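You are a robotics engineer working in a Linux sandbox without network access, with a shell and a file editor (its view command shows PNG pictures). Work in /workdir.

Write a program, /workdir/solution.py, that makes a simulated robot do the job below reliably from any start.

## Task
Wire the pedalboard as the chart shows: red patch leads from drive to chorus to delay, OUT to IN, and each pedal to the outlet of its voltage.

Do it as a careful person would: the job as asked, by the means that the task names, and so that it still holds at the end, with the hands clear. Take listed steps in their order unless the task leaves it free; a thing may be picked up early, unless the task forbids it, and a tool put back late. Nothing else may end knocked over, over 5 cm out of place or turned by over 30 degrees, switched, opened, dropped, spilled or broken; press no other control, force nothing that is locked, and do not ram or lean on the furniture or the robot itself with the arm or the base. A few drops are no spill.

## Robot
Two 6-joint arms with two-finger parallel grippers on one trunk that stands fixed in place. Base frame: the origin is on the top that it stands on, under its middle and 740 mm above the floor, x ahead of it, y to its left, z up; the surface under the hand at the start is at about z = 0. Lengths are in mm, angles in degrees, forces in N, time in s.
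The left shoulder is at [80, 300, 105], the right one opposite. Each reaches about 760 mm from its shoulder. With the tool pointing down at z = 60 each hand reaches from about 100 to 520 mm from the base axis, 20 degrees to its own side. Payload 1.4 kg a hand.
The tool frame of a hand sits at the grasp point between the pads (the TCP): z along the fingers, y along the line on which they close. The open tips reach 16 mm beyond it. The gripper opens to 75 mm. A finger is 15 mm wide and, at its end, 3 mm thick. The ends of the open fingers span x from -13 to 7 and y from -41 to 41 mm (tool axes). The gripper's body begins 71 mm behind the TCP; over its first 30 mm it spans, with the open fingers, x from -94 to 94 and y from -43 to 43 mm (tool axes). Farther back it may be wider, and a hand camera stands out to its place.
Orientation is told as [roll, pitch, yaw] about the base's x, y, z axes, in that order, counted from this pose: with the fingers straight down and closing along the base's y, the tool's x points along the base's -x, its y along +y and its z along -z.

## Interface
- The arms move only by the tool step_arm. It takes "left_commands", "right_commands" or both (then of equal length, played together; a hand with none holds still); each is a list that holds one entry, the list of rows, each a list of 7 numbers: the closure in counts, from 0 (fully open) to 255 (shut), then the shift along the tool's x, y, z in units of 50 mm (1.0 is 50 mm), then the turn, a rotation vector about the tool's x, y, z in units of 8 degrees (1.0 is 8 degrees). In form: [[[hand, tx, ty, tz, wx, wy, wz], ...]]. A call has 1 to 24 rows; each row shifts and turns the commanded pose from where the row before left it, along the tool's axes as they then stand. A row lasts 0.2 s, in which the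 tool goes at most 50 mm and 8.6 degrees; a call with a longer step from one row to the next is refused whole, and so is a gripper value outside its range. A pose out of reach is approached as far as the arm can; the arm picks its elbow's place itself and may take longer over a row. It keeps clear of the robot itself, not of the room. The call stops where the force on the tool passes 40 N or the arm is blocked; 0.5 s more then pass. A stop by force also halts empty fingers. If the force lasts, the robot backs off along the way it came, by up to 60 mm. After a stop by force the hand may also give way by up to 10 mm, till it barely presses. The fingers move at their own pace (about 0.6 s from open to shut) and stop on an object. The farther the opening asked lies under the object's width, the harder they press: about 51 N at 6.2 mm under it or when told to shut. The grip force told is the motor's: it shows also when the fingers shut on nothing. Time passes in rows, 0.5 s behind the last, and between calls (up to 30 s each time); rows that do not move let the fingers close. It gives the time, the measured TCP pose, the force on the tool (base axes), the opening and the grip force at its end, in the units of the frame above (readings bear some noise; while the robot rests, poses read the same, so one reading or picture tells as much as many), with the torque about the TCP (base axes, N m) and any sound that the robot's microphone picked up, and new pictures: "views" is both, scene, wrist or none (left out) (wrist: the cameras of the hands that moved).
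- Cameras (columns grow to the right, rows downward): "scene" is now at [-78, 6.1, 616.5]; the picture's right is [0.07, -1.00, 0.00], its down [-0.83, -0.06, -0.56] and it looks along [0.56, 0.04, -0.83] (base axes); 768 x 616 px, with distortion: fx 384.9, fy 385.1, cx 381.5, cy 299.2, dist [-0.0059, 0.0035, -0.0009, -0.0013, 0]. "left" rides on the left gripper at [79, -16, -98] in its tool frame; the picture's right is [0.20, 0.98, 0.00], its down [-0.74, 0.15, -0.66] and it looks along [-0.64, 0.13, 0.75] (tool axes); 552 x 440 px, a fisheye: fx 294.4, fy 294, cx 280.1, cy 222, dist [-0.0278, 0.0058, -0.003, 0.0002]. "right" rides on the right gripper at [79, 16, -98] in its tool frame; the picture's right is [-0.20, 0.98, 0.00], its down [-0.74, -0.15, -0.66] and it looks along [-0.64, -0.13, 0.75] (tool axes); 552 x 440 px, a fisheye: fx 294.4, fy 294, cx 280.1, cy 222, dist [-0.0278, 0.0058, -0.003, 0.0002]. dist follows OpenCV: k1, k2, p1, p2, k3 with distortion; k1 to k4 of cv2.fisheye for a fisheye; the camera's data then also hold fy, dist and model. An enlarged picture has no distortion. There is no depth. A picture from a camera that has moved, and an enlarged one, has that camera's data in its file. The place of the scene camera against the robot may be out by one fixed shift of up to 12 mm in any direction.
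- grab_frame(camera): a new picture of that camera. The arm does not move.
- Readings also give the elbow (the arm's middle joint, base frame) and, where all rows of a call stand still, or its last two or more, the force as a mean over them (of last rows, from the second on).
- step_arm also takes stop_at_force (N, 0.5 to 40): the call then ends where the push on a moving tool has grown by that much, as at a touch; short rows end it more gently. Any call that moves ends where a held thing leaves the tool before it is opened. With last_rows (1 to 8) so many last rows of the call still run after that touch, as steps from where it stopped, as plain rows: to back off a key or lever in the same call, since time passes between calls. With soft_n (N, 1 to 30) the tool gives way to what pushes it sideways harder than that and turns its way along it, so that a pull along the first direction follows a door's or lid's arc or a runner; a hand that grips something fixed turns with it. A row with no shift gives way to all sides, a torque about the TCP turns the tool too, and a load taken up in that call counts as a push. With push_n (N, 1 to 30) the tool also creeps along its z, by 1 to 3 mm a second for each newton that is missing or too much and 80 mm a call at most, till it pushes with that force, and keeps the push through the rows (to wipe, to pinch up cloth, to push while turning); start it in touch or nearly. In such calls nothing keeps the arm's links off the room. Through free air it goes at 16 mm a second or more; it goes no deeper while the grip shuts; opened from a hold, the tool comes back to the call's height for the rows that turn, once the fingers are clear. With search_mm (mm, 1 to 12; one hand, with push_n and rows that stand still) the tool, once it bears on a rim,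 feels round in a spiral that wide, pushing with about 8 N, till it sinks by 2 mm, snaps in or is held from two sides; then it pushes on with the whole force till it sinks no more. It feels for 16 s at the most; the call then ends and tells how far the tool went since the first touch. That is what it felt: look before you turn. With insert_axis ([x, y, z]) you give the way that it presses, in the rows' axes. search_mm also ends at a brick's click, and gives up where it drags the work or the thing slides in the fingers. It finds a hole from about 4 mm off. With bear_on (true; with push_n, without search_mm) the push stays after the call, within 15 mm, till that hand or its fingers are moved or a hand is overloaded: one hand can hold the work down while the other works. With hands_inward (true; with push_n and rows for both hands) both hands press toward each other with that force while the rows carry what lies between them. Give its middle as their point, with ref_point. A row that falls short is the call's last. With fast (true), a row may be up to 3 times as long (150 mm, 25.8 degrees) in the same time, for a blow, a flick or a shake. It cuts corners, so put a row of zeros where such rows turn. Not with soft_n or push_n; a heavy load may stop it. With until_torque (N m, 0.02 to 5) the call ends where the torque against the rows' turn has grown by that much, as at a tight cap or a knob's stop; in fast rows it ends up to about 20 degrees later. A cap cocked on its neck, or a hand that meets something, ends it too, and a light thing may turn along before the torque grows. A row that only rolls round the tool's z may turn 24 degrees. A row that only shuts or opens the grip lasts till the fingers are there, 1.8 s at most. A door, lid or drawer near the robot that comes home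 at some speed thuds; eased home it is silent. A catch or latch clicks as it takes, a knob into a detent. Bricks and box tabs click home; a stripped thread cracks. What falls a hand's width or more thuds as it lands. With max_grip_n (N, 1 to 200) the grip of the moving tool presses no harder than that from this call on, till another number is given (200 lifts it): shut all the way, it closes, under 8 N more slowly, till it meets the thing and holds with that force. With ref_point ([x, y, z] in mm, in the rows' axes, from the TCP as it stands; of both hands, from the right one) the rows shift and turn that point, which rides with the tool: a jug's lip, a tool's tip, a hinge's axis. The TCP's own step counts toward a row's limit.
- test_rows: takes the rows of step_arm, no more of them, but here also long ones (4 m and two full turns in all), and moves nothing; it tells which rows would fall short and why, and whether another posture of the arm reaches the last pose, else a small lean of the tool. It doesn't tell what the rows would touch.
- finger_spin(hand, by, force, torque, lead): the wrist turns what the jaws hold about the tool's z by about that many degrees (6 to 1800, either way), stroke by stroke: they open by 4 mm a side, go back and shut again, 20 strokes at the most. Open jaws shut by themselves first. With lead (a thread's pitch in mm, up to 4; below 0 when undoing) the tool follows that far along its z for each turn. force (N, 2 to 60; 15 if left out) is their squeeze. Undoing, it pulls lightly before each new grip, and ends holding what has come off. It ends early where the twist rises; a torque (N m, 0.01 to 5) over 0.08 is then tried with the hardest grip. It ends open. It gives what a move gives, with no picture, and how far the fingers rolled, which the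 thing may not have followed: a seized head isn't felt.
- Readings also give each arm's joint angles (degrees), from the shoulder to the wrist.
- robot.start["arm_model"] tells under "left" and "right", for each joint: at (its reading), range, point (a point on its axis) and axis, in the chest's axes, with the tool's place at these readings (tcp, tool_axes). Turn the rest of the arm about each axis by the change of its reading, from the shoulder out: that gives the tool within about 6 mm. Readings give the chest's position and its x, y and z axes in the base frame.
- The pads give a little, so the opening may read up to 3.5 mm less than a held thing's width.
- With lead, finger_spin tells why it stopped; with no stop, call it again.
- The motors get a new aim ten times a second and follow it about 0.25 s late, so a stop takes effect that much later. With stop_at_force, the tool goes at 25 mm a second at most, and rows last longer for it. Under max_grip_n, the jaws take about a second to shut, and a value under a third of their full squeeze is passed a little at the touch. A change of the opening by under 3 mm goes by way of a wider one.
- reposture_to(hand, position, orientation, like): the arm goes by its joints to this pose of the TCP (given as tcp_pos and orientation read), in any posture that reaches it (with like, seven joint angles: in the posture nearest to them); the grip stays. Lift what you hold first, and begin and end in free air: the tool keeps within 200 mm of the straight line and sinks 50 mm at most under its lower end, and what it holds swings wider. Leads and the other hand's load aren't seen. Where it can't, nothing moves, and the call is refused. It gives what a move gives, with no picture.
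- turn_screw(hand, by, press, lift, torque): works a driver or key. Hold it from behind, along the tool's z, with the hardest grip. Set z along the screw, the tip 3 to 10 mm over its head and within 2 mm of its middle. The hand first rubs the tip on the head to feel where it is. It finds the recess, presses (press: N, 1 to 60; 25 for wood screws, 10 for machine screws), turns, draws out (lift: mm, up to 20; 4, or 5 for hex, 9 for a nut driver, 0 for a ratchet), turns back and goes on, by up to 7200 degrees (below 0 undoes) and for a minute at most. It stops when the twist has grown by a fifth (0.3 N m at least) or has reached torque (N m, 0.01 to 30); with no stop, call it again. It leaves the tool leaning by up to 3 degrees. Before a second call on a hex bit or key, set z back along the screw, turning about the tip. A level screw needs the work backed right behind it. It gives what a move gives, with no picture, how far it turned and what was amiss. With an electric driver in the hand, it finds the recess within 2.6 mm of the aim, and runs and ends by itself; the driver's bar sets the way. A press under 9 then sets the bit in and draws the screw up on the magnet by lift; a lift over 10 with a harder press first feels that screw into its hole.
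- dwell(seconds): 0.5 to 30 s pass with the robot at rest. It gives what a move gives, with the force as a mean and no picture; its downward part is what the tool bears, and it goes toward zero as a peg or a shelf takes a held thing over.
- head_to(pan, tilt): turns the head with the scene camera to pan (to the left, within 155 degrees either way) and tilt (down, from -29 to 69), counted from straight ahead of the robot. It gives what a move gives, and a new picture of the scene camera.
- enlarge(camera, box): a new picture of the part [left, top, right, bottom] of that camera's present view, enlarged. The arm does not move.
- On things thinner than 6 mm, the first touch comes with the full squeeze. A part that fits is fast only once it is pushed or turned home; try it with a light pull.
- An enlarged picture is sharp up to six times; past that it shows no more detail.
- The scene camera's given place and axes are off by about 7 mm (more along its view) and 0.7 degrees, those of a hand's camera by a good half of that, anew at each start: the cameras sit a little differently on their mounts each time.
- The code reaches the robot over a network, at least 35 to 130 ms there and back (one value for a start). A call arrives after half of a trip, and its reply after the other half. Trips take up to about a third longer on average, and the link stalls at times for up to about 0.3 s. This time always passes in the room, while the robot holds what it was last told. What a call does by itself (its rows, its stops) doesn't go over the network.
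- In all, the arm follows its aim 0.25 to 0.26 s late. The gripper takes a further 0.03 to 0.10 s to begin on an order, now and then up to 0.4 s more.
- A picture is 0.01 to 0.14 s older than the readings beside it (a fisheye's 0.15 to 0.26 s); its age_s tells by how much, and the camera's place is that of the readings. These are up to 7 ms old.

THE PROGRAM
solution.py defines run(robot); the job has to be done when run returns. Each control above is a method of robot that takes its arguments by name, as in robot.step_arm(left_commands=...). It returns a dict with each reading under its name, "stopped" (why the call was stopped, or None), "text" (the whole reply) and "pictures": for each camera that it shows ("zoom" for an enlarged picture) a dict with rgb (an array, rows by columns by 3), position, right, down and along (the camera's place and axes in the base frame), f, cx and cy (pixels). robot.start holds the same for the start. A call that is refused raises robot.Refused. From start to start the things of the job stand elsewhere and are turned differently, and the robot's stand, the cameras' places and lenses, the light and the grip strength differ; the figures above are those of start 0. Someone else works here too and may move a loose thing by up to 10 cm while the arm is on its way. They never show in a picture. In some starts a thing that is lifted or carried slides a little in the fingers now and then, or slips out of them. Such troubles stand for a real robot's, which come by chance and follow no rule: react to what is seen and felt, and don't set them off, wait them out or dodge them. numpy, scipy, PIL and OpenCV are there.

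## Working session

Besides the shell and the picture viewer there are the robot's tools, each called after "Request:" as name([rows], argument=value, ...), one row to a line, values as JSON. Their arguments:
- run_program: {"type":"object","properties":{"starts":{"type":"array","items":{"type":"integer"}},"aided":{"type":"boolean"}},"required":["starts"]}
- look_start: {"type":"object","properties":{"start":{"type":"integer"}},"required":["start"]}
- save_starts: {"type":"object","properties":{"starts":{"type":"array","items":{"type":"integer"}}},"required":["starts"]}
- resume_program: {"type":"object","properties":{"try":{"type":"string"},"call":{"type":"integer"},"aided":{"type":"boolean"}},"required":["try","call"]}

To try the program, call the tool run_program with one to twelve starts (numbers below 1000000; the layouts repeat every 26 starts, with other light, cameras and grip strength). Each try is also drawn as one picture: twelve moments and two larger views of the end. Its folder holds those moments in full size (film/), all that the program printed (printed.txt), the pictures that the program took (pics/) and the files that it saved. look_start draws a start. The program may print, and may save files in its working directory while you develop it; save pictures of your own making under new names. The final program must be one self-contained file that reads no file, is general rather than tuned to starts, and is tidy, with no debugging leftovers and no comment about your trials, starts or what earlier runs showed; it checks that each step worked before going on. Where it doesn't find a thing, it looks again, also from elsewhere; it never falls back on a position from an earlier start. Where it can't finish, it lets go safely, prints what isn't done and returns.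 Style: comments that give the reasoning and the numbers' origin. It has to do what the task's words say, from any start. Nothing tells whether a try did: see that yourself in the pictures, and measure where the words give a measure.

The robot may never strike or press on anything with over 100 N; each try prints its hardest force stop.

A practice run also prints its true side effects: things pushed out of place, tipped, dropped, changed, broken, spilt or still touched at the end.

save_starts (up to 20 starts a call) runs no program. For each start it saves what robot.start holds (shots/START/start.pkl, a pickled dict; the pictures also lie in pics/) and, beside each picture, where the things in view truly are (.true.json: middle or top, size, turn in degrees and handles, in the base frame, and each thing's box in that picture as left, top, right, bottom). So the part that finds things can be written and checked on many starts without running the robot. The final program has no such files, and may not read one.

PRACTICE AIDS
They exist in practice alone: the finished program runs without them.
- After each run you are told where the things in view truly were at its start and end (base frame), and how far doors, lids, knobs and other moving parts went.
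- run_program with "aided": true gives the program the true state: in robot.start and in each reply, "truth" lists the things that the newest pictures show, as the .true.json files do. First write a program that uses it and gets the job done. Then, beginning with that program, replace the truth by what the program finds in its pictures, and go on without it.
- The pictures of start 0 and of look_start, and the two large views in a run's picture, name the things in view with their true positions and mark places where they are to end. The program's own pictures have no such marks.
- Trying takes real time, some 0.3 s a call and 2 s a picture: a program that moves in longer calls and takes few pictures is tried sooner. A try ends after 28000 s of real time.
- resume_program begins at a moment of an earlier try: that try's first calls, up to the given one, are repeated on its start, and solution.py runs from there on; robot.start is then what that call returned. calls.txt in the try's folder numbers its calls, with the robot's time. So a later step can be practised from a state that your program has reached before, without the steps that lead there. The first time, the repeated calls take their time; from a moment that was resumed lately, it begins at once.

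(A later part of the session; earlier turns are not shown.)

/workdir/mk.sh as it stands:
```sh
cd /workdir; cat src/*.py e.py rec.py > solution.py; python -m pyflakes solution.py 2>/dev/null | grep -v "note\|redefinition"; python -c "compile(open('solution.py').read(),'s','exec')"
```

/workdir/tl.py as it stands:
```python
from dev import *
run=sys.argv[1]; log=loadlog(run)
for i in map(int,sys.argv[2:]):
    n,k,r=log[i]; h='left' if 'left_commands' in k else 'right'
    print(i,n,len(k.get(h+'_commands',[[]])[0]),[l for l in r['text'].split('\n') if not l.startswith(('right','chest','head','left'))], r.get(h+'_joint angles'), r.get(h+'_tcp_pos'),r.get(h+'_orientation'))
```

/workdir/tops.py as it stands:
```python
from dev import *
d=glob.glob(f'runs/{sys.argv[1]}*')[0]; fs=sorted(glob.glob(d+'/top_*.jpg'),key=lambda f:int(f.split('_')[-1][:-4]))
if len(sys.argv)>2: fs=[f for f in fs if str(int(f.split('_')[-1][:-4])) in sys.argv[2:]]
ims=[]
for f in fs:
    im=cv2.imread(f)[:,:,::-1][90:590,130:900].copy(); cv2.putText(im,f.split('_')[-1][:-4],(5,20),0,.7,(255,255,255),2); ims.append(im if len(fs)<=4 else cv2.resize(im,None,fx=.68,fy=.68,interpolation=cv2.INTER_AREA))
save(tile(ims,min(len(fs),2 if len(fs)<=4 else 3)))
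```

Request:
run_program(starts=[34,27])

```text
start 34: the program ran to its end; ended at 371 s after 249 calls; force stops 0; side effects: none; picture: runs/014_start34/film.png
truly, at the start (base frame, mm): red patch lead middle [144.0, 331.0, 3.0]; patch plug middle [204.0, 246.0, 7.0], turned -22.0 degrees; patch plug middle [167.0, 230.0, 7.0], turned -30.0 degrees; red patch lead middle [267.0, 366.0, 3.0]; patch plug middle [301.0, 267.0, 7.0], turned -38.0 degrees; patch plug middle [262.0, 262.0, 7.0], turned -45.0 degrees; black power lead middle [228.0, -26.0, 4.0]; black power plug middle [139.0, 96.0, 5.0], turned -150.0 degrees; black power plug middle [172.0, 112.0, 5.0], turned -157.0 degrees; black power lead middle [262.0, -87.0, 7.0]; black power plug middle [269.0, 63.0, 5.0], turned 166.0 degrees; black power plug middle [306.0, 56.0, 5.0], turned 176.0 degrees; black power lead middle [321.0, -139.0, 4.0]; black power plug middle [473.0, -148.0, 5.0], turned -103.0 degrees; black power plug middle [462.0, -188.0, 5.0], turned -103.0 degrees; pedalboard middle [416.0, 204.0, 40.0], turned -91.0 degrees
truly, at the end (base frame, mm): red patch lead middle [243.0, 212.0, 24.0]; patch plug middle [343.0, 241.0, 40.0], turned -53.0 degrees; patch plug middle [344.0, 183.0, 40.0], turned 89.0 degrees; red patch lead middle [241.0, 331.0, 28.0]; patch plug middle [343.0, 359.0, 40.0], turned -66.0 degrees; patch plug middle [342.0, 301.0, 40.0], turned 89.0 degrees; black power lead middle [248.0, 189.0, 24.0]; black power plug middle [336.0, 389.0, 40.0], turned -96.0 degrees; black power plug middle [336.0, -10.0, 40.0], turned 91.0 degrees; black power lead middle [190.0, 177.0, 3.0]; black power plug middle [300.0, 154.0, 6.0],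 turned -134.0 degrees; black power plug middle [335.0, 151.0, 5.0], turned 131.0 degrees; black power lead middle [226.0, 111.0, 12.0]; black power plug middle [313.0, -19.0, 6.0], turned 23.0 degrees; black power plug middle [338.0, 61.0, 40.0], turned 92.0 degrees; pedalboard middle [421.0, 203.0, 40.0], turned -90.0 degrees

start 27: the program ran to its end; ended at 417 s after 248 calls; force stops 0; side effects: none; picture: runs/014_start27/film.png
truly, at the start (base frame, mm): red patch lead middle [180.0, 204.0, 3.0]; patch plug middle [220.0, 107.0, 7.0], turned -34.0 degrees; patch plug middle [181.0, 100.0, 7.0], turned -42.0 degrees; red patch lead middle [346.0, 268.0, 3.0]; patch plug middle [348.0, 163.0, 7.0], turned -56.0 degrees; patch plug middle [308.0, 170.0, 7.0], turned -64.0 degrees; black power lead middle [250.0, -223.0, 4.0]; black power plug middle [226.0, -73.0, 6.0], turned 3.0 degrees; black power plug middle [266.0, -75.0, 5.0], turned 3.0 degrees; black power lead middle [321.0, -199.0, 2.0]; black power plug middle [313.0, -48.0, 6.0], turned 3.0 degrees; black power plug middle [352.0, -52.0, 6.0], turned 9.0 degrees; black power lead middle [271.0, -328.0, 3.0]; black power plug middle [420.0, -300.0, 6.0], turned -85.0 degrees; black power plug middle [422.0, -340.0, 6.0], turned -60.0 degrees; pedalboard middle [463.0, -12.0, 40.0], turned -89.0 degrees
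truly, at the end (base frame, mm): red patch lead middle [294.0, 86.0, 46.0]; patch plug middle [384.0, 143.0, 40.0], turned -59.0 degrees; patch plug middle [384.0, 85.0, 40.0], turned 89.0 degrees; red patch lead middle [272.0, 40.0, 22.0]; patch plug middle [227.0, -51.0, 11.0], turned 12.0 degrees; patch plug middle [385.0, 25.0, 40.0], turned 74.0 degrees; black power lead middle [251.0, -224.0, 4.0]; black power plug middle [240.0, -75.0, 5.0], turned -6.0 degrees; black power plug middle [266.0, -75.0, 6.0], turned 4.0 degrees; black power lead middle [320.0, -199.0, 2.0]; black power plug middle [284.0, -49.0, 6.0], turned -172.0 degrees; black power plug middle [355.0, -52.0, 6.0], turned 25.0 degrees; black power lead middle [271.0, -328.0, 3.0]; black power plug middle [420.0, -300.0, 6.0], turned -91.0 degrees; black power plug middle [422.0, -340.0, 6.0], turned -60.0 degrees; pedalboard middle [463.0, -12.0, 40.0], turned -89.0 degrees
```

```bash
cd /workdir
grep -v "sight \|   gap\|   tips" runs/014_start34/out.txt | cut -c1-170; python tops.py 014_start34
```

```text
[15 18s]    errors [-0.3 -0.2  0.3 -0.7 -0.1  1.8 -2.7 10.9 -1.6]
[34 38s]    errors [-0.2  1.1  0.6  1.5  1.7 -1.   9.2  7.  -0.4]
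[35 42s] look base [-346.5 -217.3] 0.5 [0.98, 0.97, 1.01, 0.99, 1.0, 1.0, 1.0, 1.0, 1.0, 1.0]
[35 42s] STEP 1 [-47.5  74.3] -83 ('drive', 2) left cost 1.3 pitch 20 reverse False direct
[37 47s]    fit 0.57 [-0.2 -3.4 -2.9] [-0.   0.7  1.7]
[38 49s]    down [-2.5 -0.3  0.4  0.   0.7  0.1] [-0.7  2.4  5.8]
[42 57s]    fit 0.55 [ 1.6  0.1 -0.8] [-0.  -0.3 -0.5]
[43 57s]    tip [-15.   -2.8   0.   -1.1  -0.6  -0.8] [-0.3 -0.8  1.5] 12.8
[44 59s]    before [-5.4 -1.1 -1.5]
[45 61s]    entered [ 6.1 -0.9  0.4]
[46 65s]    pushed 9 [25.3 -1.6  0.2] [-18.7  -0.1  -0.4]  None
[48 66s]    tip [19.9  0.1 -0.   0.1  0.1  0. ] [ 4.5  0.1 -0.2] 12.8
[49 69s]    pushed 11 [33.8 -1.2  1. ] [-18.7  -1.5  -1. ] snap None
[51 71s]    tip [30.3  0.1  0.1 -0.4 -0.3 -0.3] [ 5.5 -0.3 -0.3] 12.8
[57 76s] look base [-346.5 -217.4] 0.5 [1.01, None, 1.01, 0.96, 1.0, 1.0, 1.0, 1.0, 1.0, 1.0]
[57 76s] STEP 0 [-108.8   35.9] -65 ('chorus', 0) left cost 1.1 pitch 20 reverse False direct
[59 84s]    fit 0.57 [-0.6 -0.2 -2.1] [0.  0.5 3.3]
[60 86s]    down [-2.2  2.1 -0.1  0.2  0.8  0. ] [0.8 1.1 6.4]
[64 93s]    fit 0.57 [ 1.4 -0.1 -0.5] [-0.  -0.6 -0.2]
[65 93s]    tip [-17.6  -1.7   2.3  -0.6  -1.1  -0.6] [ 0.2 -0.9  1.4] 12.4
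[66 95s]    before [-2.9  0.1  0. ]
[67 97s]    entered [ 8.1 -1.6  0.7]
[68 100s]    pushed 9 [23.  -1.2 -0.3] [-19.    1.    0.2]  None
[70 102s]    tip [19.5  0.1 -0.6 -0.3  0.7  0.2] [ 6.5  0.5 -0.8] 12.4
[71 105s]    pushed 11 [32.  -0.5  0.4] [-21.5   0.1  -0.5] snap None
[73 107s]    tip [28.5  0.1 -0.4 -0.1 -0.  -0.1] [ 6.  -0.6  1.5] 12.4
[79 111s] look base [-346.5 -217.4] 0.5 [None, None, 1.01, 0.96, 1.0, 1.0, 1.0, 1.0, 1.0, 1.0]
[79 111s] STEP 2 [-149.5   49.7] -70 ('chorus', 2) left cost 2.6 pitch 20 reverse False direct
[81 119s]    fit 0.54 [-1.   0.2 -1.8] [0.  0.5 4. ]
[82 122s]    down [-2.5  0.5  0.1 -0.   0.8  0.3] [-0.3  0.8  5.7]
[86 130s]    fit 0.65 [ 0.5  0.1 -0.7] [ 0.  -0.3 -0.4]
[87 130s]    tip [-17.9  -0.5   1.2  -0.3  -0.4  -0.3] [ 0.6 -1.5  1.5] 12.5
[88 132s]    before [-4.2 -1.7  0.5]
[89 134s]    entered [9.9 0.  1.2]
[90 137s]    pushed 9 [22.6  0.7 -0.3] [-18.5  -0.1   1.6]  None
[92 139s]    tip [19.5 -0.  -1.  -0.6  0.4 -0.1] [ 7.  -0.  -0.8] 12.5
[93 142s]    pushed 11 [33.3  1.7 -0.1] [-18.7   0.9  -1.4] snap None
[95 144s]    tip [29.8  0.  -0.7  0.1  0.3  0.1] [ 6.1 -1.4 -1.1] 12.5
[101 148s] look base [-346.5 -217.4] 0.5 [None, None, None, 0.98, 1.0, 1.0, 1.0, 1.0, 1.0, 1.0]
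[101 148s] STEP 3 [-116.3  -95.9] -71 ('delay', 0) left cost 0.0 pitch 20 reverse False direct
[103 158s]    fit 0.55 [-0.2 -3.3 -0.5] [-0.  -0.4  4.2]
[104 160s]    down [-1.6  1.3 -0.   0.4  0.4 -0.1] [ 0.  -0.1  5.1]
[108 167s]    fit 0.59 [ 1.1  0.  -1. ] [ 0.  -2.2 -0.8]
[109 167s]    tip [-14.8  -3.3   2.5  -0.4  -2.4  -1. ] [-0.2 -0.7  2.6] 12.6
[110 169s]    before [-1.2 -0.5  0.4]
[111 171s]    entered [10.  -0.8  1.6]
[112 174s]    pushed 9 [22.6 -0.2  0.3] [-19.3   1.3   0.3]  None
[114 176s]    tip [19.3 -0.5 -0.2 -0.7  0.7 -0.2] [ 4.3 -2.8  0.1] 12.6
[115 179s]    pushed 11 [33.6  1.2  1.1] [-19.8   2.2  -1.8] snap None
[117 180s]    tip [29.9 -0.4 -0.   0.2  0.2 -0.4] [ 3.9 -1.7  0.6] 12.6
[123 185s] look base [-346.5 -217.4] 0.5 [None, None, None, None, 1.0, 1.0, 1.0, 1.0, 1.0, 1.0]
[123 185s] STEP 5 [-172.8  -96.2] 115 ('supply', 2) right cost 1.1 pitch 20 reverse False direct
[126 196s]    fit 0.58 [ 6.5  1.3 -2.9] [ 0.   0.7 -0.3]
[127 198s]    down [-0.2  0.6  1.   0.5 -0.1  0. ] [ 0.  -1.9  2.3]
[131 205s]    fit 0.57 [-1.1  0.2  0. ] [-0.  -1.3  0.8]
[132 205s]    tip [-18.6   4.7   1.8  -0.1  -1.5   1.2] [0.1 0.  1.6] 9.7
[133 207s]    before [-3.5  1.9  1.7]
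[134 209s]    before [-4.  -0.7 -1.5]
[135 211s]    entered [ 3.8 -0.2 -0.3]
[136 212s]    pushed 5 [ 8.1 -1.  -0.4] [-11.2  -4.6  -1.6]  None
[138 214s]    tip [ 6.1  0.8 -0.   0.2  0.4 -0.1] [2.2 3.8 3. ] 9.7
[139 216s]    pushed 7 [10.9 -2.8 -0.5] [-13.7  -5.9  -2.5]  None
[141 217s]    tip [ 7.   0.8 -0.  -0.  -0.2  0. ] [1.7 1.6 1. ] 9.7
[142 219s]    pushed 9 [13.5 -2.8 -0.4] [-14.6  -7.3  -2. ]  None
[144 221s]    tip [ 9.2  0.8 -0.   0.  -0.2  0.2] [3.2 3.5 0.8] 9.7
[150 226s] look base [-346.6 -217.3] 0.5 [None, None, None, None, 1.0, None, 1.0, 1.0, 1.0, 1.0]
[150 226s] STEP 4 [-210.7 -105. ] 124 ('drive', 1) right cost 6.0 pitch 20 reverse False ('lay', array([-130., -100.]), 20.0)
[153 237s]    fit 0.58 [ 7.1 -1.   0.7] [-0.   0.5 -0.7]
[154 239s]    down [ 2.  -0.6  0.8 -0.3 -0.2 -0.4] [ 0.1 -1.4  4.8]
[164 253s] look base [-346.6 -217.3] 0.5 [None, None, None, None, 1.0, None, 1.0, 1.0, 1.0, 1.0]
[164 253s] STEP 4 [-123.5  -71.6] 54 ('drive', 1) left cost 1.1 pitch 20 reverse False direct
[166 260s]    fit 0.56 [-0.4  1.3 -0.7] [0.  1.1 0.5]
[167 262s]    down [ 0.1 -0.7  0.9 -0.5 -0.2 -0. ] [0.5 0.  2.2]
[171 271s]    fit 0.53 [-0.1 -0.1 -0.3] [-0.  -3.4 -0.5]
[172 271s]    tip [-17.4  -2.9   1.6  -1.1  -3.6  -0.3] [ 0.4 -0.8  2.4] 9.7
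[173 273s]    before [0.8 1.1 2.3]
[174 274s]    before [-1.2  0.5 -1. ]
[175 276s]    entered [ 5.1 -1.5  0.8]
[176 278s]    pushed 5 [ 9.1 -1.9  1.3] [-11.3  -1.2  -0.2]  None
[178 279s]    tip [ 5.5 -0.3  1.6  0.1 -0.4  0.4] [5.8 1.  2.1] 9.7
[179 282s]    pushed 7 [ 9.2 -1.4  1.6] [-14.   -0.7  -1. ]  None
[181 283s]    tip [ 6.3 -0.2  1.5  0.   0.3  0.2] [4.5 0.2 0.6] 9.7
[182 285s]    pushed 9 [12.1 -1.2  2.2] [-18.5  -1.1  -1.2] snap None
[184 287s]    tip [ 9.1 -0.1  1.5 -0.3  0.  -0.1] [3.1 0.2 0.3] 9.7
[190 291s] look base [-346.6 -217.4] 0.5 [None, None, None, None, None, None, 1.0, 0.98, None, None]
[190 291s] STEP 6 [ -37.4 -275.2] -54 ('supply', 0) left cost 3.9 pitch 20 reverse False direct
[192 297s]    fit 0.5 [ 2.3 -4.8  0.4] [ 0.  -0.6  0.5]
[193 299s]    down [ 1.5  0.2  4.6 -0.3 -0.4 -0. ] [ 0.5 -0.3  3.1]
[197 304s]    fit 0.58 [-4.5 -0.  -2.2] [-0.  -0.5 -0.6]
[198 304s]    tip [-19.2   1.8  -3.3   0.4  -0.5  -0.8] [ 0.3 -0.3  2.2] 9.7
[199 307s]    before [-1.6 -0.6  2.7]
[200 308s]    before [-3.7  1.1 -1. ]
[201 310s]    entered [ 3.  -0.1  0. ]
[202 312s]    pushed 5 [ 7.2 -0.2  0. ] [-11.8   3.8  -1.9]  None
[204 313s]    tip [ 5.2 -0.2  0.2 -0.3  0.5  0. ] [ 4.9 -4.4  2. ] 9.7
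[205 316s]    pushed 7 [9.5 1.5 0.2] [-14.9   3.6  -2.8]  None
[207 317s]    tip [ 6.  -0.2  0.2 -0.4  0.3 -0.1] [ 2.1 -2.4  1.5] 9.7
[208 319s]    pushed 9 [10.2  1.3  0.6] [-17.7   4.3  -3.5]  None
[210 320s]    tip [ 6.3 -0.2  0.2  0.   0.4 -0.1] [ 3.1 -3.1  0.3] 9.7
[211 323s]    pushed 12 [11.2  1.9  0.6] [-20.3   4.1  -2.1]  None
[213 325s]    tip [ 6.3 -0.2  0.2 -0.   0.2 -0.5] [ 5.2 -3.1  0.7] 9.7
[214 327s]    pushed 15 [18.1 -0.5  0.9] [-20.8   4.9  -3.6]  None
[216 329s] SETBACK Setback("the hand camera doesn't find the board")
[223 337s] look base [-355.  -208.8] -0.6 [None, None, None, None, None, None, None, 0.84, 1.0, 0.95]
[223 337s] STEP 8 [-120.5 -136.1] 5 ('supply', 0) left cost 1.4 pitch 20 reverse False direct
[225 342s]    fit 0.58 [ 3.4 -0.7  0.4] [ 0.   1.1 -0.1]
[226 344s]    down [-0.4  1.3  1.1  0.  -0.  -0. ] [-1.  -0.7  1.7]
[230 349s]    fit 0.54 [-1.2 -0.3 -0.5] [ 0.  -1.4 -0.5]
[231 349s]    tip [-18.2   2.6   0.7   0.8  -1.5  -0.3] [-1.  -0.7  1.9] 9.7
[232 351s]    before [-4.1  0.1  2.2]
[233 353s]    before [-5.2  1.1 -1.4]
[234 355s]    entered [ 3.2 -0.1  0.4]
[235 357s]    pushed 5 [6.8 0.  0.6] [-11.5   3.5  -1. ]  None
[237 358s]    tip [ 4.5 -0.4  0.8 -0.6  0.7 -0.4] [ 3.7 -4.7  1.3] 9.7
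[238 360s]    pushed 7 [8.  0.5 0.8] [-14.    4.2  -1. ]  None
[240 361s]    tip [ 5.2 -0.4  0.8 -0.4 -0.1  0. ] [ 3.4 -3.1  1.4] 9.7
[241 364s]    pushed 9 [12.6  1.6  0.8] [-16.5   6.9  -1.8] snap None
[243 365s]    tip [ 8.8 -0.4  0.8 -0.2  0.  -0.1] [ 2.6 -1.   0.5] 9.7
[249 370s] look base [-355.1 -208.6] -0.6 [None, None, None, None, None, None, 0.81, None, None, 0.94]
[249 370s] SETBACK no plug can be taken
[249 370s] look base [-355.1 -208.6] -0.6 [None, None, None, None, None, None, 0.81, None, None, 0.94]
```

View /workdir/v/a.png

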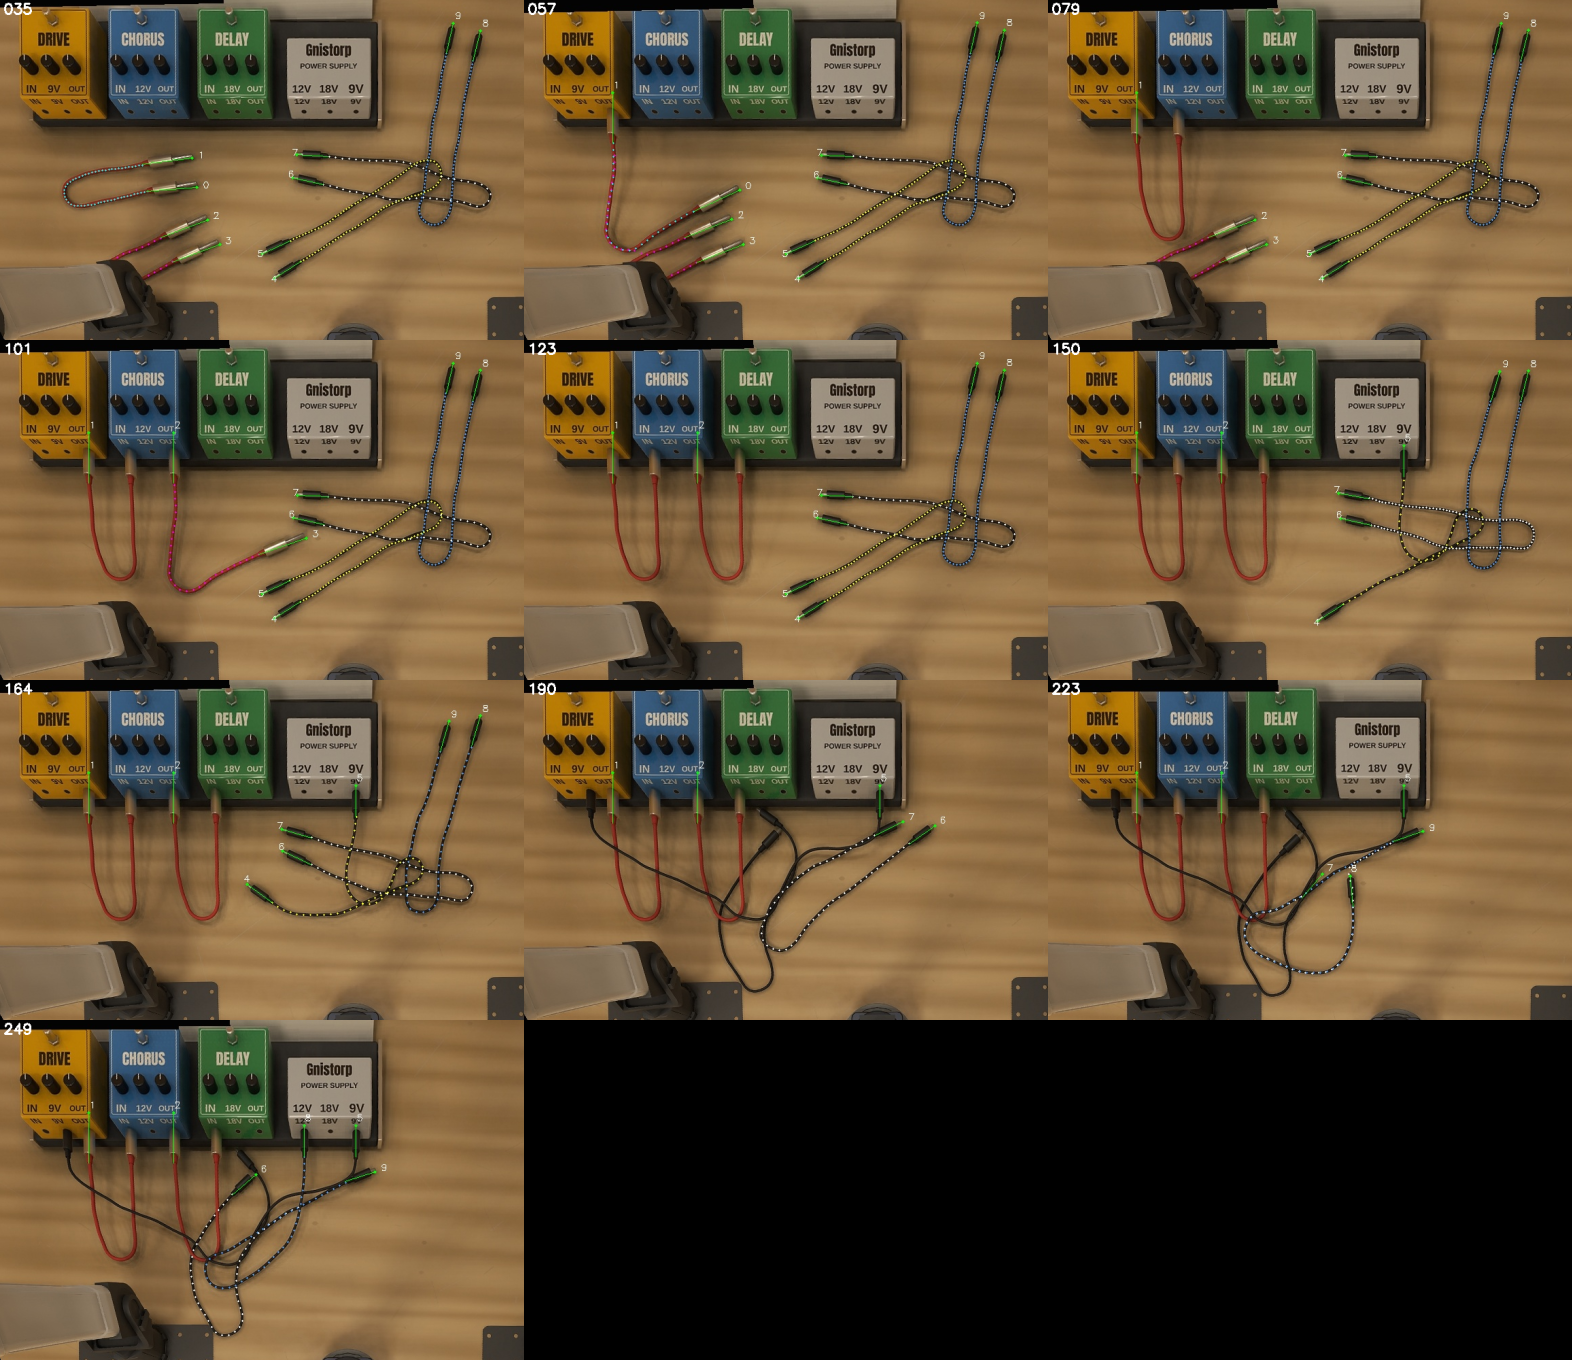

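```bash
cd /workdir; grep -v "sight \|   gap\|   tips\|before\|entered\|pushed\| tip " runs/014_start27/out.txt | cut -c1-170 | head -70; python tops.py 014_start27 $(ls runs/014_start27/top_* | sed 's/.*top_0*//;s/.jpg//' | head -6)
```

```text
[24 25s]    errors [  2.2  -0.5  -0.4  -0.5   3.   -1.8   2.4 -13.7  -1.4]
[34 37s]    errors [ -0.4   0.3  -0.2   0.3  -0.5   1.6   2.  -12.5  -0.4]
[35 40s] look base [-396.3   29.7] -0.7 [0.96, 0.96, 0.92, 0.95, 1.0, 1.0, 1.0, 1.0, 1.0, 1.0]
[35 40s] STEP 2 [-171.8  134.8] -78 ('drive', 2) left cost 4.3 pitch 20 reverse False direct
[37 45s]    fit 0.56 [-1.3 -3.6 -1. ] [-0.   0.6 -1.8]
[38 47s]    down [-3.6  2.1  0.3  0.7  0.9 -0.2] [0.3 2.5 9. ]
[42 54s]    fit 0.6 [ 2.1  0.  -0.4] [-0.  -0.2 -0.6]
[59 75s] look base [-396.3   29.7] -0.7 [0.96, 0.92, None, 0.98, 1.0, 1.0, 1.0, 1.0, 1.0, 1.0]
[59 75s] STEP 3 [-165.4   24.6] -92 ('chorus', 0) left cost 0.0 pitch 20 reverse False direct
[62 85s]    fit 0.57 [-0.3 -5.9 -0.5] [-0.  -0.1  3.6]
[63 86s]    down [-1.   2.   0.5  0.5  0.2  0.1] [1.1 2.1 6.2]
[67 95s]    fit 0.62 [ 2.   0.3 -1.1] [-0.  -0.7 -0.7]
[83 114s] look base [-396.3   29.7] -0.7 [0.95, 0.92, None, None, 1.0, 1.0, 1.0, 1.0, 1.0, 1.0]
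[83 114s] STEP 1 [-78.3 197. ] -99 ('chorus', 2) left cost 10.2 pitch 20 reverse False direct
[86 124s]    fit 0.55 [ 2.2 -3.4 -0.5] [ 0.   0.1 -1.8]
[87 127s]    down [-2.5 -0.8  0.4  0.3  0.5 -0.2] [0.9 2.1 3.4]
[92 136s]    fit 0.64 [-0.5  0.1 -0.8] [ 0.  -0.8 -0.7]
[107 155s] look base [-396.3   29.7] -0.7 [0.82, None, None, None, 1.0, 1.0, 1.0, 1.0, 1.0, 1.0]
[107 155s] STEP 0 [-42.2  80.4] 2 ('delay', 0) left cost 2.4 pitch 40 reverse False direct
[109 162s]    fit 0.69 [-5.8 -1.6 -0.1] [ 0.  -0.2  3.4]
[110 164s]    down [ 2.1  7.1  3.4  1.9 -1.   0.5] [-0.5  2.4  5.4]
[112 166s] SETBACK Setback('the left arm fell short')
[119 174s] look base [-396.3   29.7] -0.7 [0.85, None, None, None, 1.0, 1.0, 1.0, 1.0, 1.0, 1.0]
[119 174s] STEP 0 [-85.5 147.8] 44 ('delay', 0) right cost 9.9 pitch 20 reverse False direct
[121 182s]    fit 0.55 [2.  1.9 2.8] [0.  1.4 2. ]
[122 184s]    down [-1.8  1.7  5.5  0.8 -0.   0.5] [0.8 1.6 4.5]
[125 190s] SETBACK Setback('the right arm fell short')
[132 197s] look base [-396.3   29.7] -0.7 [0.8, None, None, None, 1.0, 1.0, 1.0, 1.0, 1.0, 1.0]
[132 197s] STEP 0 [-87.7  18.2] -89 ('delay', 0) left cost 6.2 pitch 20 reverse False direct
[133 206s] SETBACK Setback('the left arm fell short')
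[139 212s] look base [-396.3   29.7] -0.7 [0.81, None, None, None, 1.0, 1.0, 1.0, 1.0, 1.0, 1.0]
[139 212s] STEP 0 [-87.8  18.2] -89 ('delay', 0) left cost 10.0 pitch 20 reverse False direct
[141 221s]    fit 0.22 [-3.6 -1.9 -0.3] [ 0.   0.9 -0.1]
[141 221s] SETBACK Setback("the patch plug isn't where it should be")
[147 229s] look base [-396.3   29.7] -0.7 [0.81, None, None, None, 1.0, 1.0, 1.0, 1.0, 1.0, 1.0]
[147 229s] STEP 0 [-85.2  17.5] -87 ('delay', 0) right cost 9.3 pitch -20 reverse True ('lay', array([-210.,   20.]), -80.0)
[148 238s] SETBACK Setback('the right arm fell short')
[154 244s] look base [-396.3   29.7] -0.7 [0.81, None, None, None, 1.0, 1.0, 1.0, 0.87, 1.0, 1.0]
[154 244s] STEP 0 [-79.9  19.8] -79 ('delay', 0) left cost 14.4 pitch 20 reverse False direct
[156 253s]    fit 0.24 [ 4.9 -2.8  0.3] [-0.  -0.  15.3]
[156 253s] SETBACK Setback("the patch plug isn't where it should be")
[162 260s] look base [-396.3   29.7] -0.7 [0.82, None, None, None, 1.0, 1.0, 1.0, 0.88, 1.0, 1.0]
[162 260s] STEP 0 [-78.4  16.5] -77 ('delay', 0) right cost 12.0 pitch -20 reverse True ('lay', array([-210.,   20.]), -80.0)
[164 268s]    fit 0.43 [17.2  1.4  2.1] [ 0.   1.8 10. ]
[165 270s]    down [-3.6 -0.6 -1.8 -0.1  0.8  0.1] [-0.5  1.   8.9]
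[175 285s] look base [-396.3   29.7] -0.7 [0.95, None, None, None, 0.97, 1.0, 1.0, 1.0, 1.0, 1.0]
[175 285s] STEP 0 [-165.3  -25.8] -117 ('delay', 0) right cost 9.8 pitch -20 reverse True ('lay', array([-210.,   40.]), -80.0)
[177 292s]    fit 0.47 [-4.8 -5.7  2. ] [-0.   1.2  7.1]
[178 294s]    down [-2.8 -2.7 -1.1 -0.4  0.9  0.2] [ 1.4 -1.4 10.4]
[188 307s] look base [-396.3   29.7] -0.7 [0.92, None, None, None, 1.0, 1.0, 1.0, 1.0, 1.0, 1.0]
[188 307s] STEP 0 [-188.7   -4.6] -132 ('delay', 0) left cost 8.4 pitch -8 reverse True ('lay', array([-210.,   40.]), 80.0)
[190 316s]    fit 0.43 [-3.1 -8.2  4.1] [-0.   1.5 12.9]
[190 316s] SETBACK Setback("the left arm can't reach")
[196 323s] look base [-396.3   29.7] -0.7 [0.94, None, None, None, 1.0, 1.0, 1.0, 1.0, 1.0, 1.0]
[196 323s] STEP 0 [-183.9   -9. ] -128 ('delay', 0) right cost 9.0 pitch -20 reverse True ('lay', array([-210.,   20.]), -80.0)
[198 330s]    fit 0.44 [ 0.8 -5.4  2. ] [0.  0.6 6.8]
[199 332s]    down [-4.  -1.6 -1.2 -0.4  0.9  0.2] [ 0.5  0.4 12.8]
[209 345s] look base [-396.3   29.7] -0.7 [0.94, None, None, None, 0.98, 1.0, 1.0, 1.0, 1.0, 1.0]
[209 345s] STEP 0 [-159.5  -21. ] -108 ('delay', 0) right cost 10.2 pitch -20 reverse True ('lay', array([-210.,   40.]), -80.0)
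[211 354s]    fit 0.44 [-5.5 -5.5  3.3] [-0.   0.5  2.9]
[212 356s]    down [-2.4 -2.2 -2.6 -0.3  0.6  0.3] [ 1.1 -0.9  8.8]
[222 370s] look base [-396.3   29.7] -0.7 [0.95, None, None, None, 1.0, 1.0, 1.0, 1.0, 1.0, 1.0]
[222 370s] STEP 0 [-155.7  -30.4] -102 ('delay', 0) right cost 10.6 pitch -20 reverse True ('lay', array([-210.,  -40.]), -80.0)
[224 378s]    fit 0.47 [-3.3 -8.3  2.8] [-0.   0.6  5.4]
[225 380s]    down [-1.4 -2.6 -1.9 -0.4  0.6  0.1] [-0.3 -1.6  7.8]
[235 393s] look base [-396.3   29.7] -0.7 [0.94, None, None, None, 1.0, 1.0, 1.0, 1.0, 1.0, 1.0]
[235 393s] STEP 0 [-166.2  -41.1] -108 ('delay', 0) right cost 19.2 pitch -20 reverse True ('lay', array([-210.,   40.]), -80.0)
[237 401s]    fit 0.47 [-1.6 -6.5  2.2] [-0.   1.4  5.8]
[238 403s]    down [-2.5 -0.9 -1.2  0.1  0.6  0.3] [-0.7 -0.9  6.8]
[248 417s] look base [-396.3   29.7] -0.7 [0.95, None, None, None, 0.93, 1.0, 1.0, 1.0, 1.0, 1.0]
```

View /workdir/v/a.png

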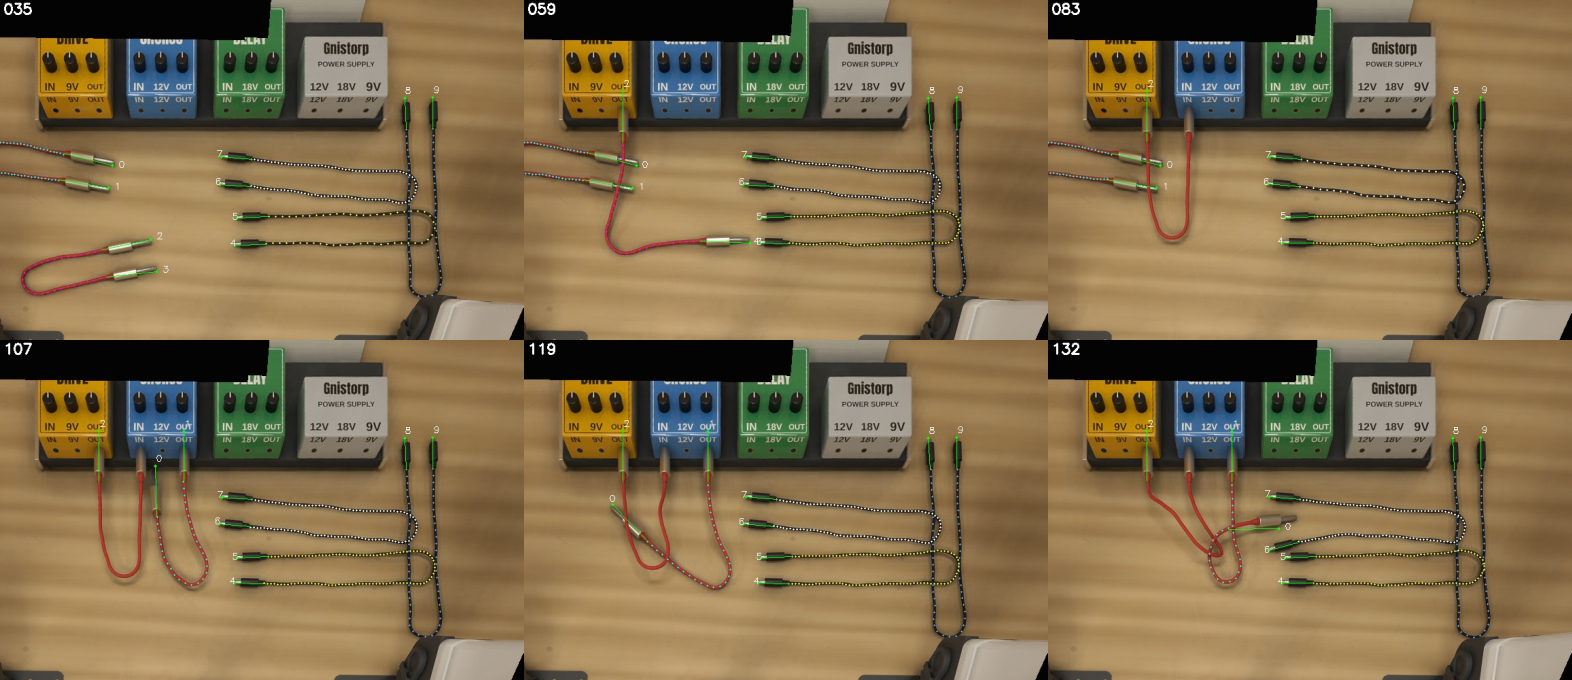

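```bash
cd /workdir; wc -l src/*.py e.py rec.py dev.py d2.py; cat mk.sh; cat e.py; cat rec.py
```

```text
  128 src/10_view.py
  163 src/20_board.py
  238 src/30_arm.py
  148 src/40_plug.py
  217 src/50_table.py
  173 src/60_bench.py
  148 src/70_hand.py
  161 src/80_job.py
    1 e.py
   64 rec.py
   52 dev.py
   26 d2.py
 1519 total
cd /workdir; cat src/*.py e.py rec.py > solution.py; python -m pyflakes solution.py 2>/dev/null | grep -v "note\|redefinition"; python -c "compile(open('solution.py').read(),'s','exec')"
STEPS=16
import pickle, glob as _glob, os as _os
def _loadlog(run):
    d=_glob.glob(f'/workdir/runs/{run}*')[0]
    log=pickle.load(open(d+'/log.pkl','rb'))
    fs={}
    for f in sorted(_glob.glob(d+'/pics/*.png'),key=lambda f:int(_os.path.basename(f).split('_')[0])):
        fs.setdefault(f[:-4].split('_')[-1],[]).append(f)
    for n,k,r in log[::-1]:
        for c,p in r.get('pictures',{}).items():
            if 'file' not in p: p['file']=fs[c].pop()
    return log
class Rec:
    def __init__(s,robot,resume=None):
        s.robot=robot; s.Refused=robot.Refused; s.old=[]
        if resume:
            s.old=_loadlog(resume[0])[:resume[1]+1]; s.start=s.fat(s.old.pop(0)[2])
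        else: s.start=robot.start
        s.log=[('start',{},s.slim(s.start))]
    def fat(s,r):
        return dict(r,pictures={c:dict(p,rgb=cv2.imread(p['file'])[:,:,::-1].copy()) for c,p in r['pictures'].items()})
    def slim(s,r):
        return {k:({c:{a:b for a,b in p.items() if a!='rgb'} for c,p in v.items()} if k=='pictures' else v) for k,v in r.items()}
    def __getattr__(s,n):
        def f(**k):
            if s.old:
                n0,k,r=s.old.pop(0); assert n0==n,(n0,n,len(s.log)); r=s.fat(r)
            else: r=getattr(s.robot,n)(**k)
            s.log.append((n,k,s.slim(r))); return r
        return f
    def save(s): pickle.dump(s.log,open('log.pkl','wb'))
def _top(o,plugs=(),lines=()):
    im=np.ascontiguousarray(o.rgb.copy())
    P=lambda p:tuple(int(v) for v in cells(p)[::-1])
    for k,l in enumerate(lines):
        if l is not None:
            for p in l[::2]: cv2.circle(im,P(p),1,[(0,255,255),(255,0,255),(255,255,0),(255,255,255),(80,160,255)][k//2%5],-1)
    for p in plugs:
        if p: cv2.line(im,P(p.at(0.)),P(p.at(p.kind.length)),(0,255,0),1); cv2.circle(im,P(p.at(0.)),2,(0,255,0),-1)
    im=np.ascontiguousarray(im[::-1,::-1])
    for k,p in enumerate(plugs):
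        if p:
            c=P(p.at(-8.)); cv2.putText(im,'%d'%k,(im.shape[1]-c[0],im.shape[0]-c[1]),0,.45,(255,255,255),1)
    return im.clip(0,255).astype(np.uint8)
_run=run
def run(robot):
    global print, note
    import builtins, traceback, time
    np.set_printoptions(precision=1,suppress=True,linewidth=200)
    robot=Rec(robot,globals().get('RESUME'))
    out=open('out.txt','w'); notes=[]
    plain=lambda v:(v.R,v.p) if isinstance(v,Pose) else v
    def print(*a):
        t=[r['t'] for _,_,r in robot.log if 't' in r][-1]
        builtins.print(f'[{len(robot.log)-1} {t:.0f}s]',*a,file=out,flush=True)
    def note(what,bench=None,**k):
        n=len(robot.log)-1
        if bench:
            cv2.imwrite(f'top_{n:03d}.jpg',_top(bench.overhead,[e.seen for e in bench.ends],[None if e.socket else e.cable for e in bench.ends])[...,::-1])
            k=dict(scene=bench.scene.pose,base=bench.left.base,sockets=[e.socket for e in bench.ends])
            print('look base',bench.left.base.p[:2],round(heading(bench.left.base.R[:,0]),1),[None if e.socket else e.seen and round(float(e.seen.score),2) for e in bench.ends])
        notes.append((what,n,{a:plain(b) for a,b in k.items()}))
    try: _run(robot)
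    except Exception: print(traceback.format_exc())
    finally: robot.save(); pickle.dump(notes,open('notes.pkl','wb'))
```

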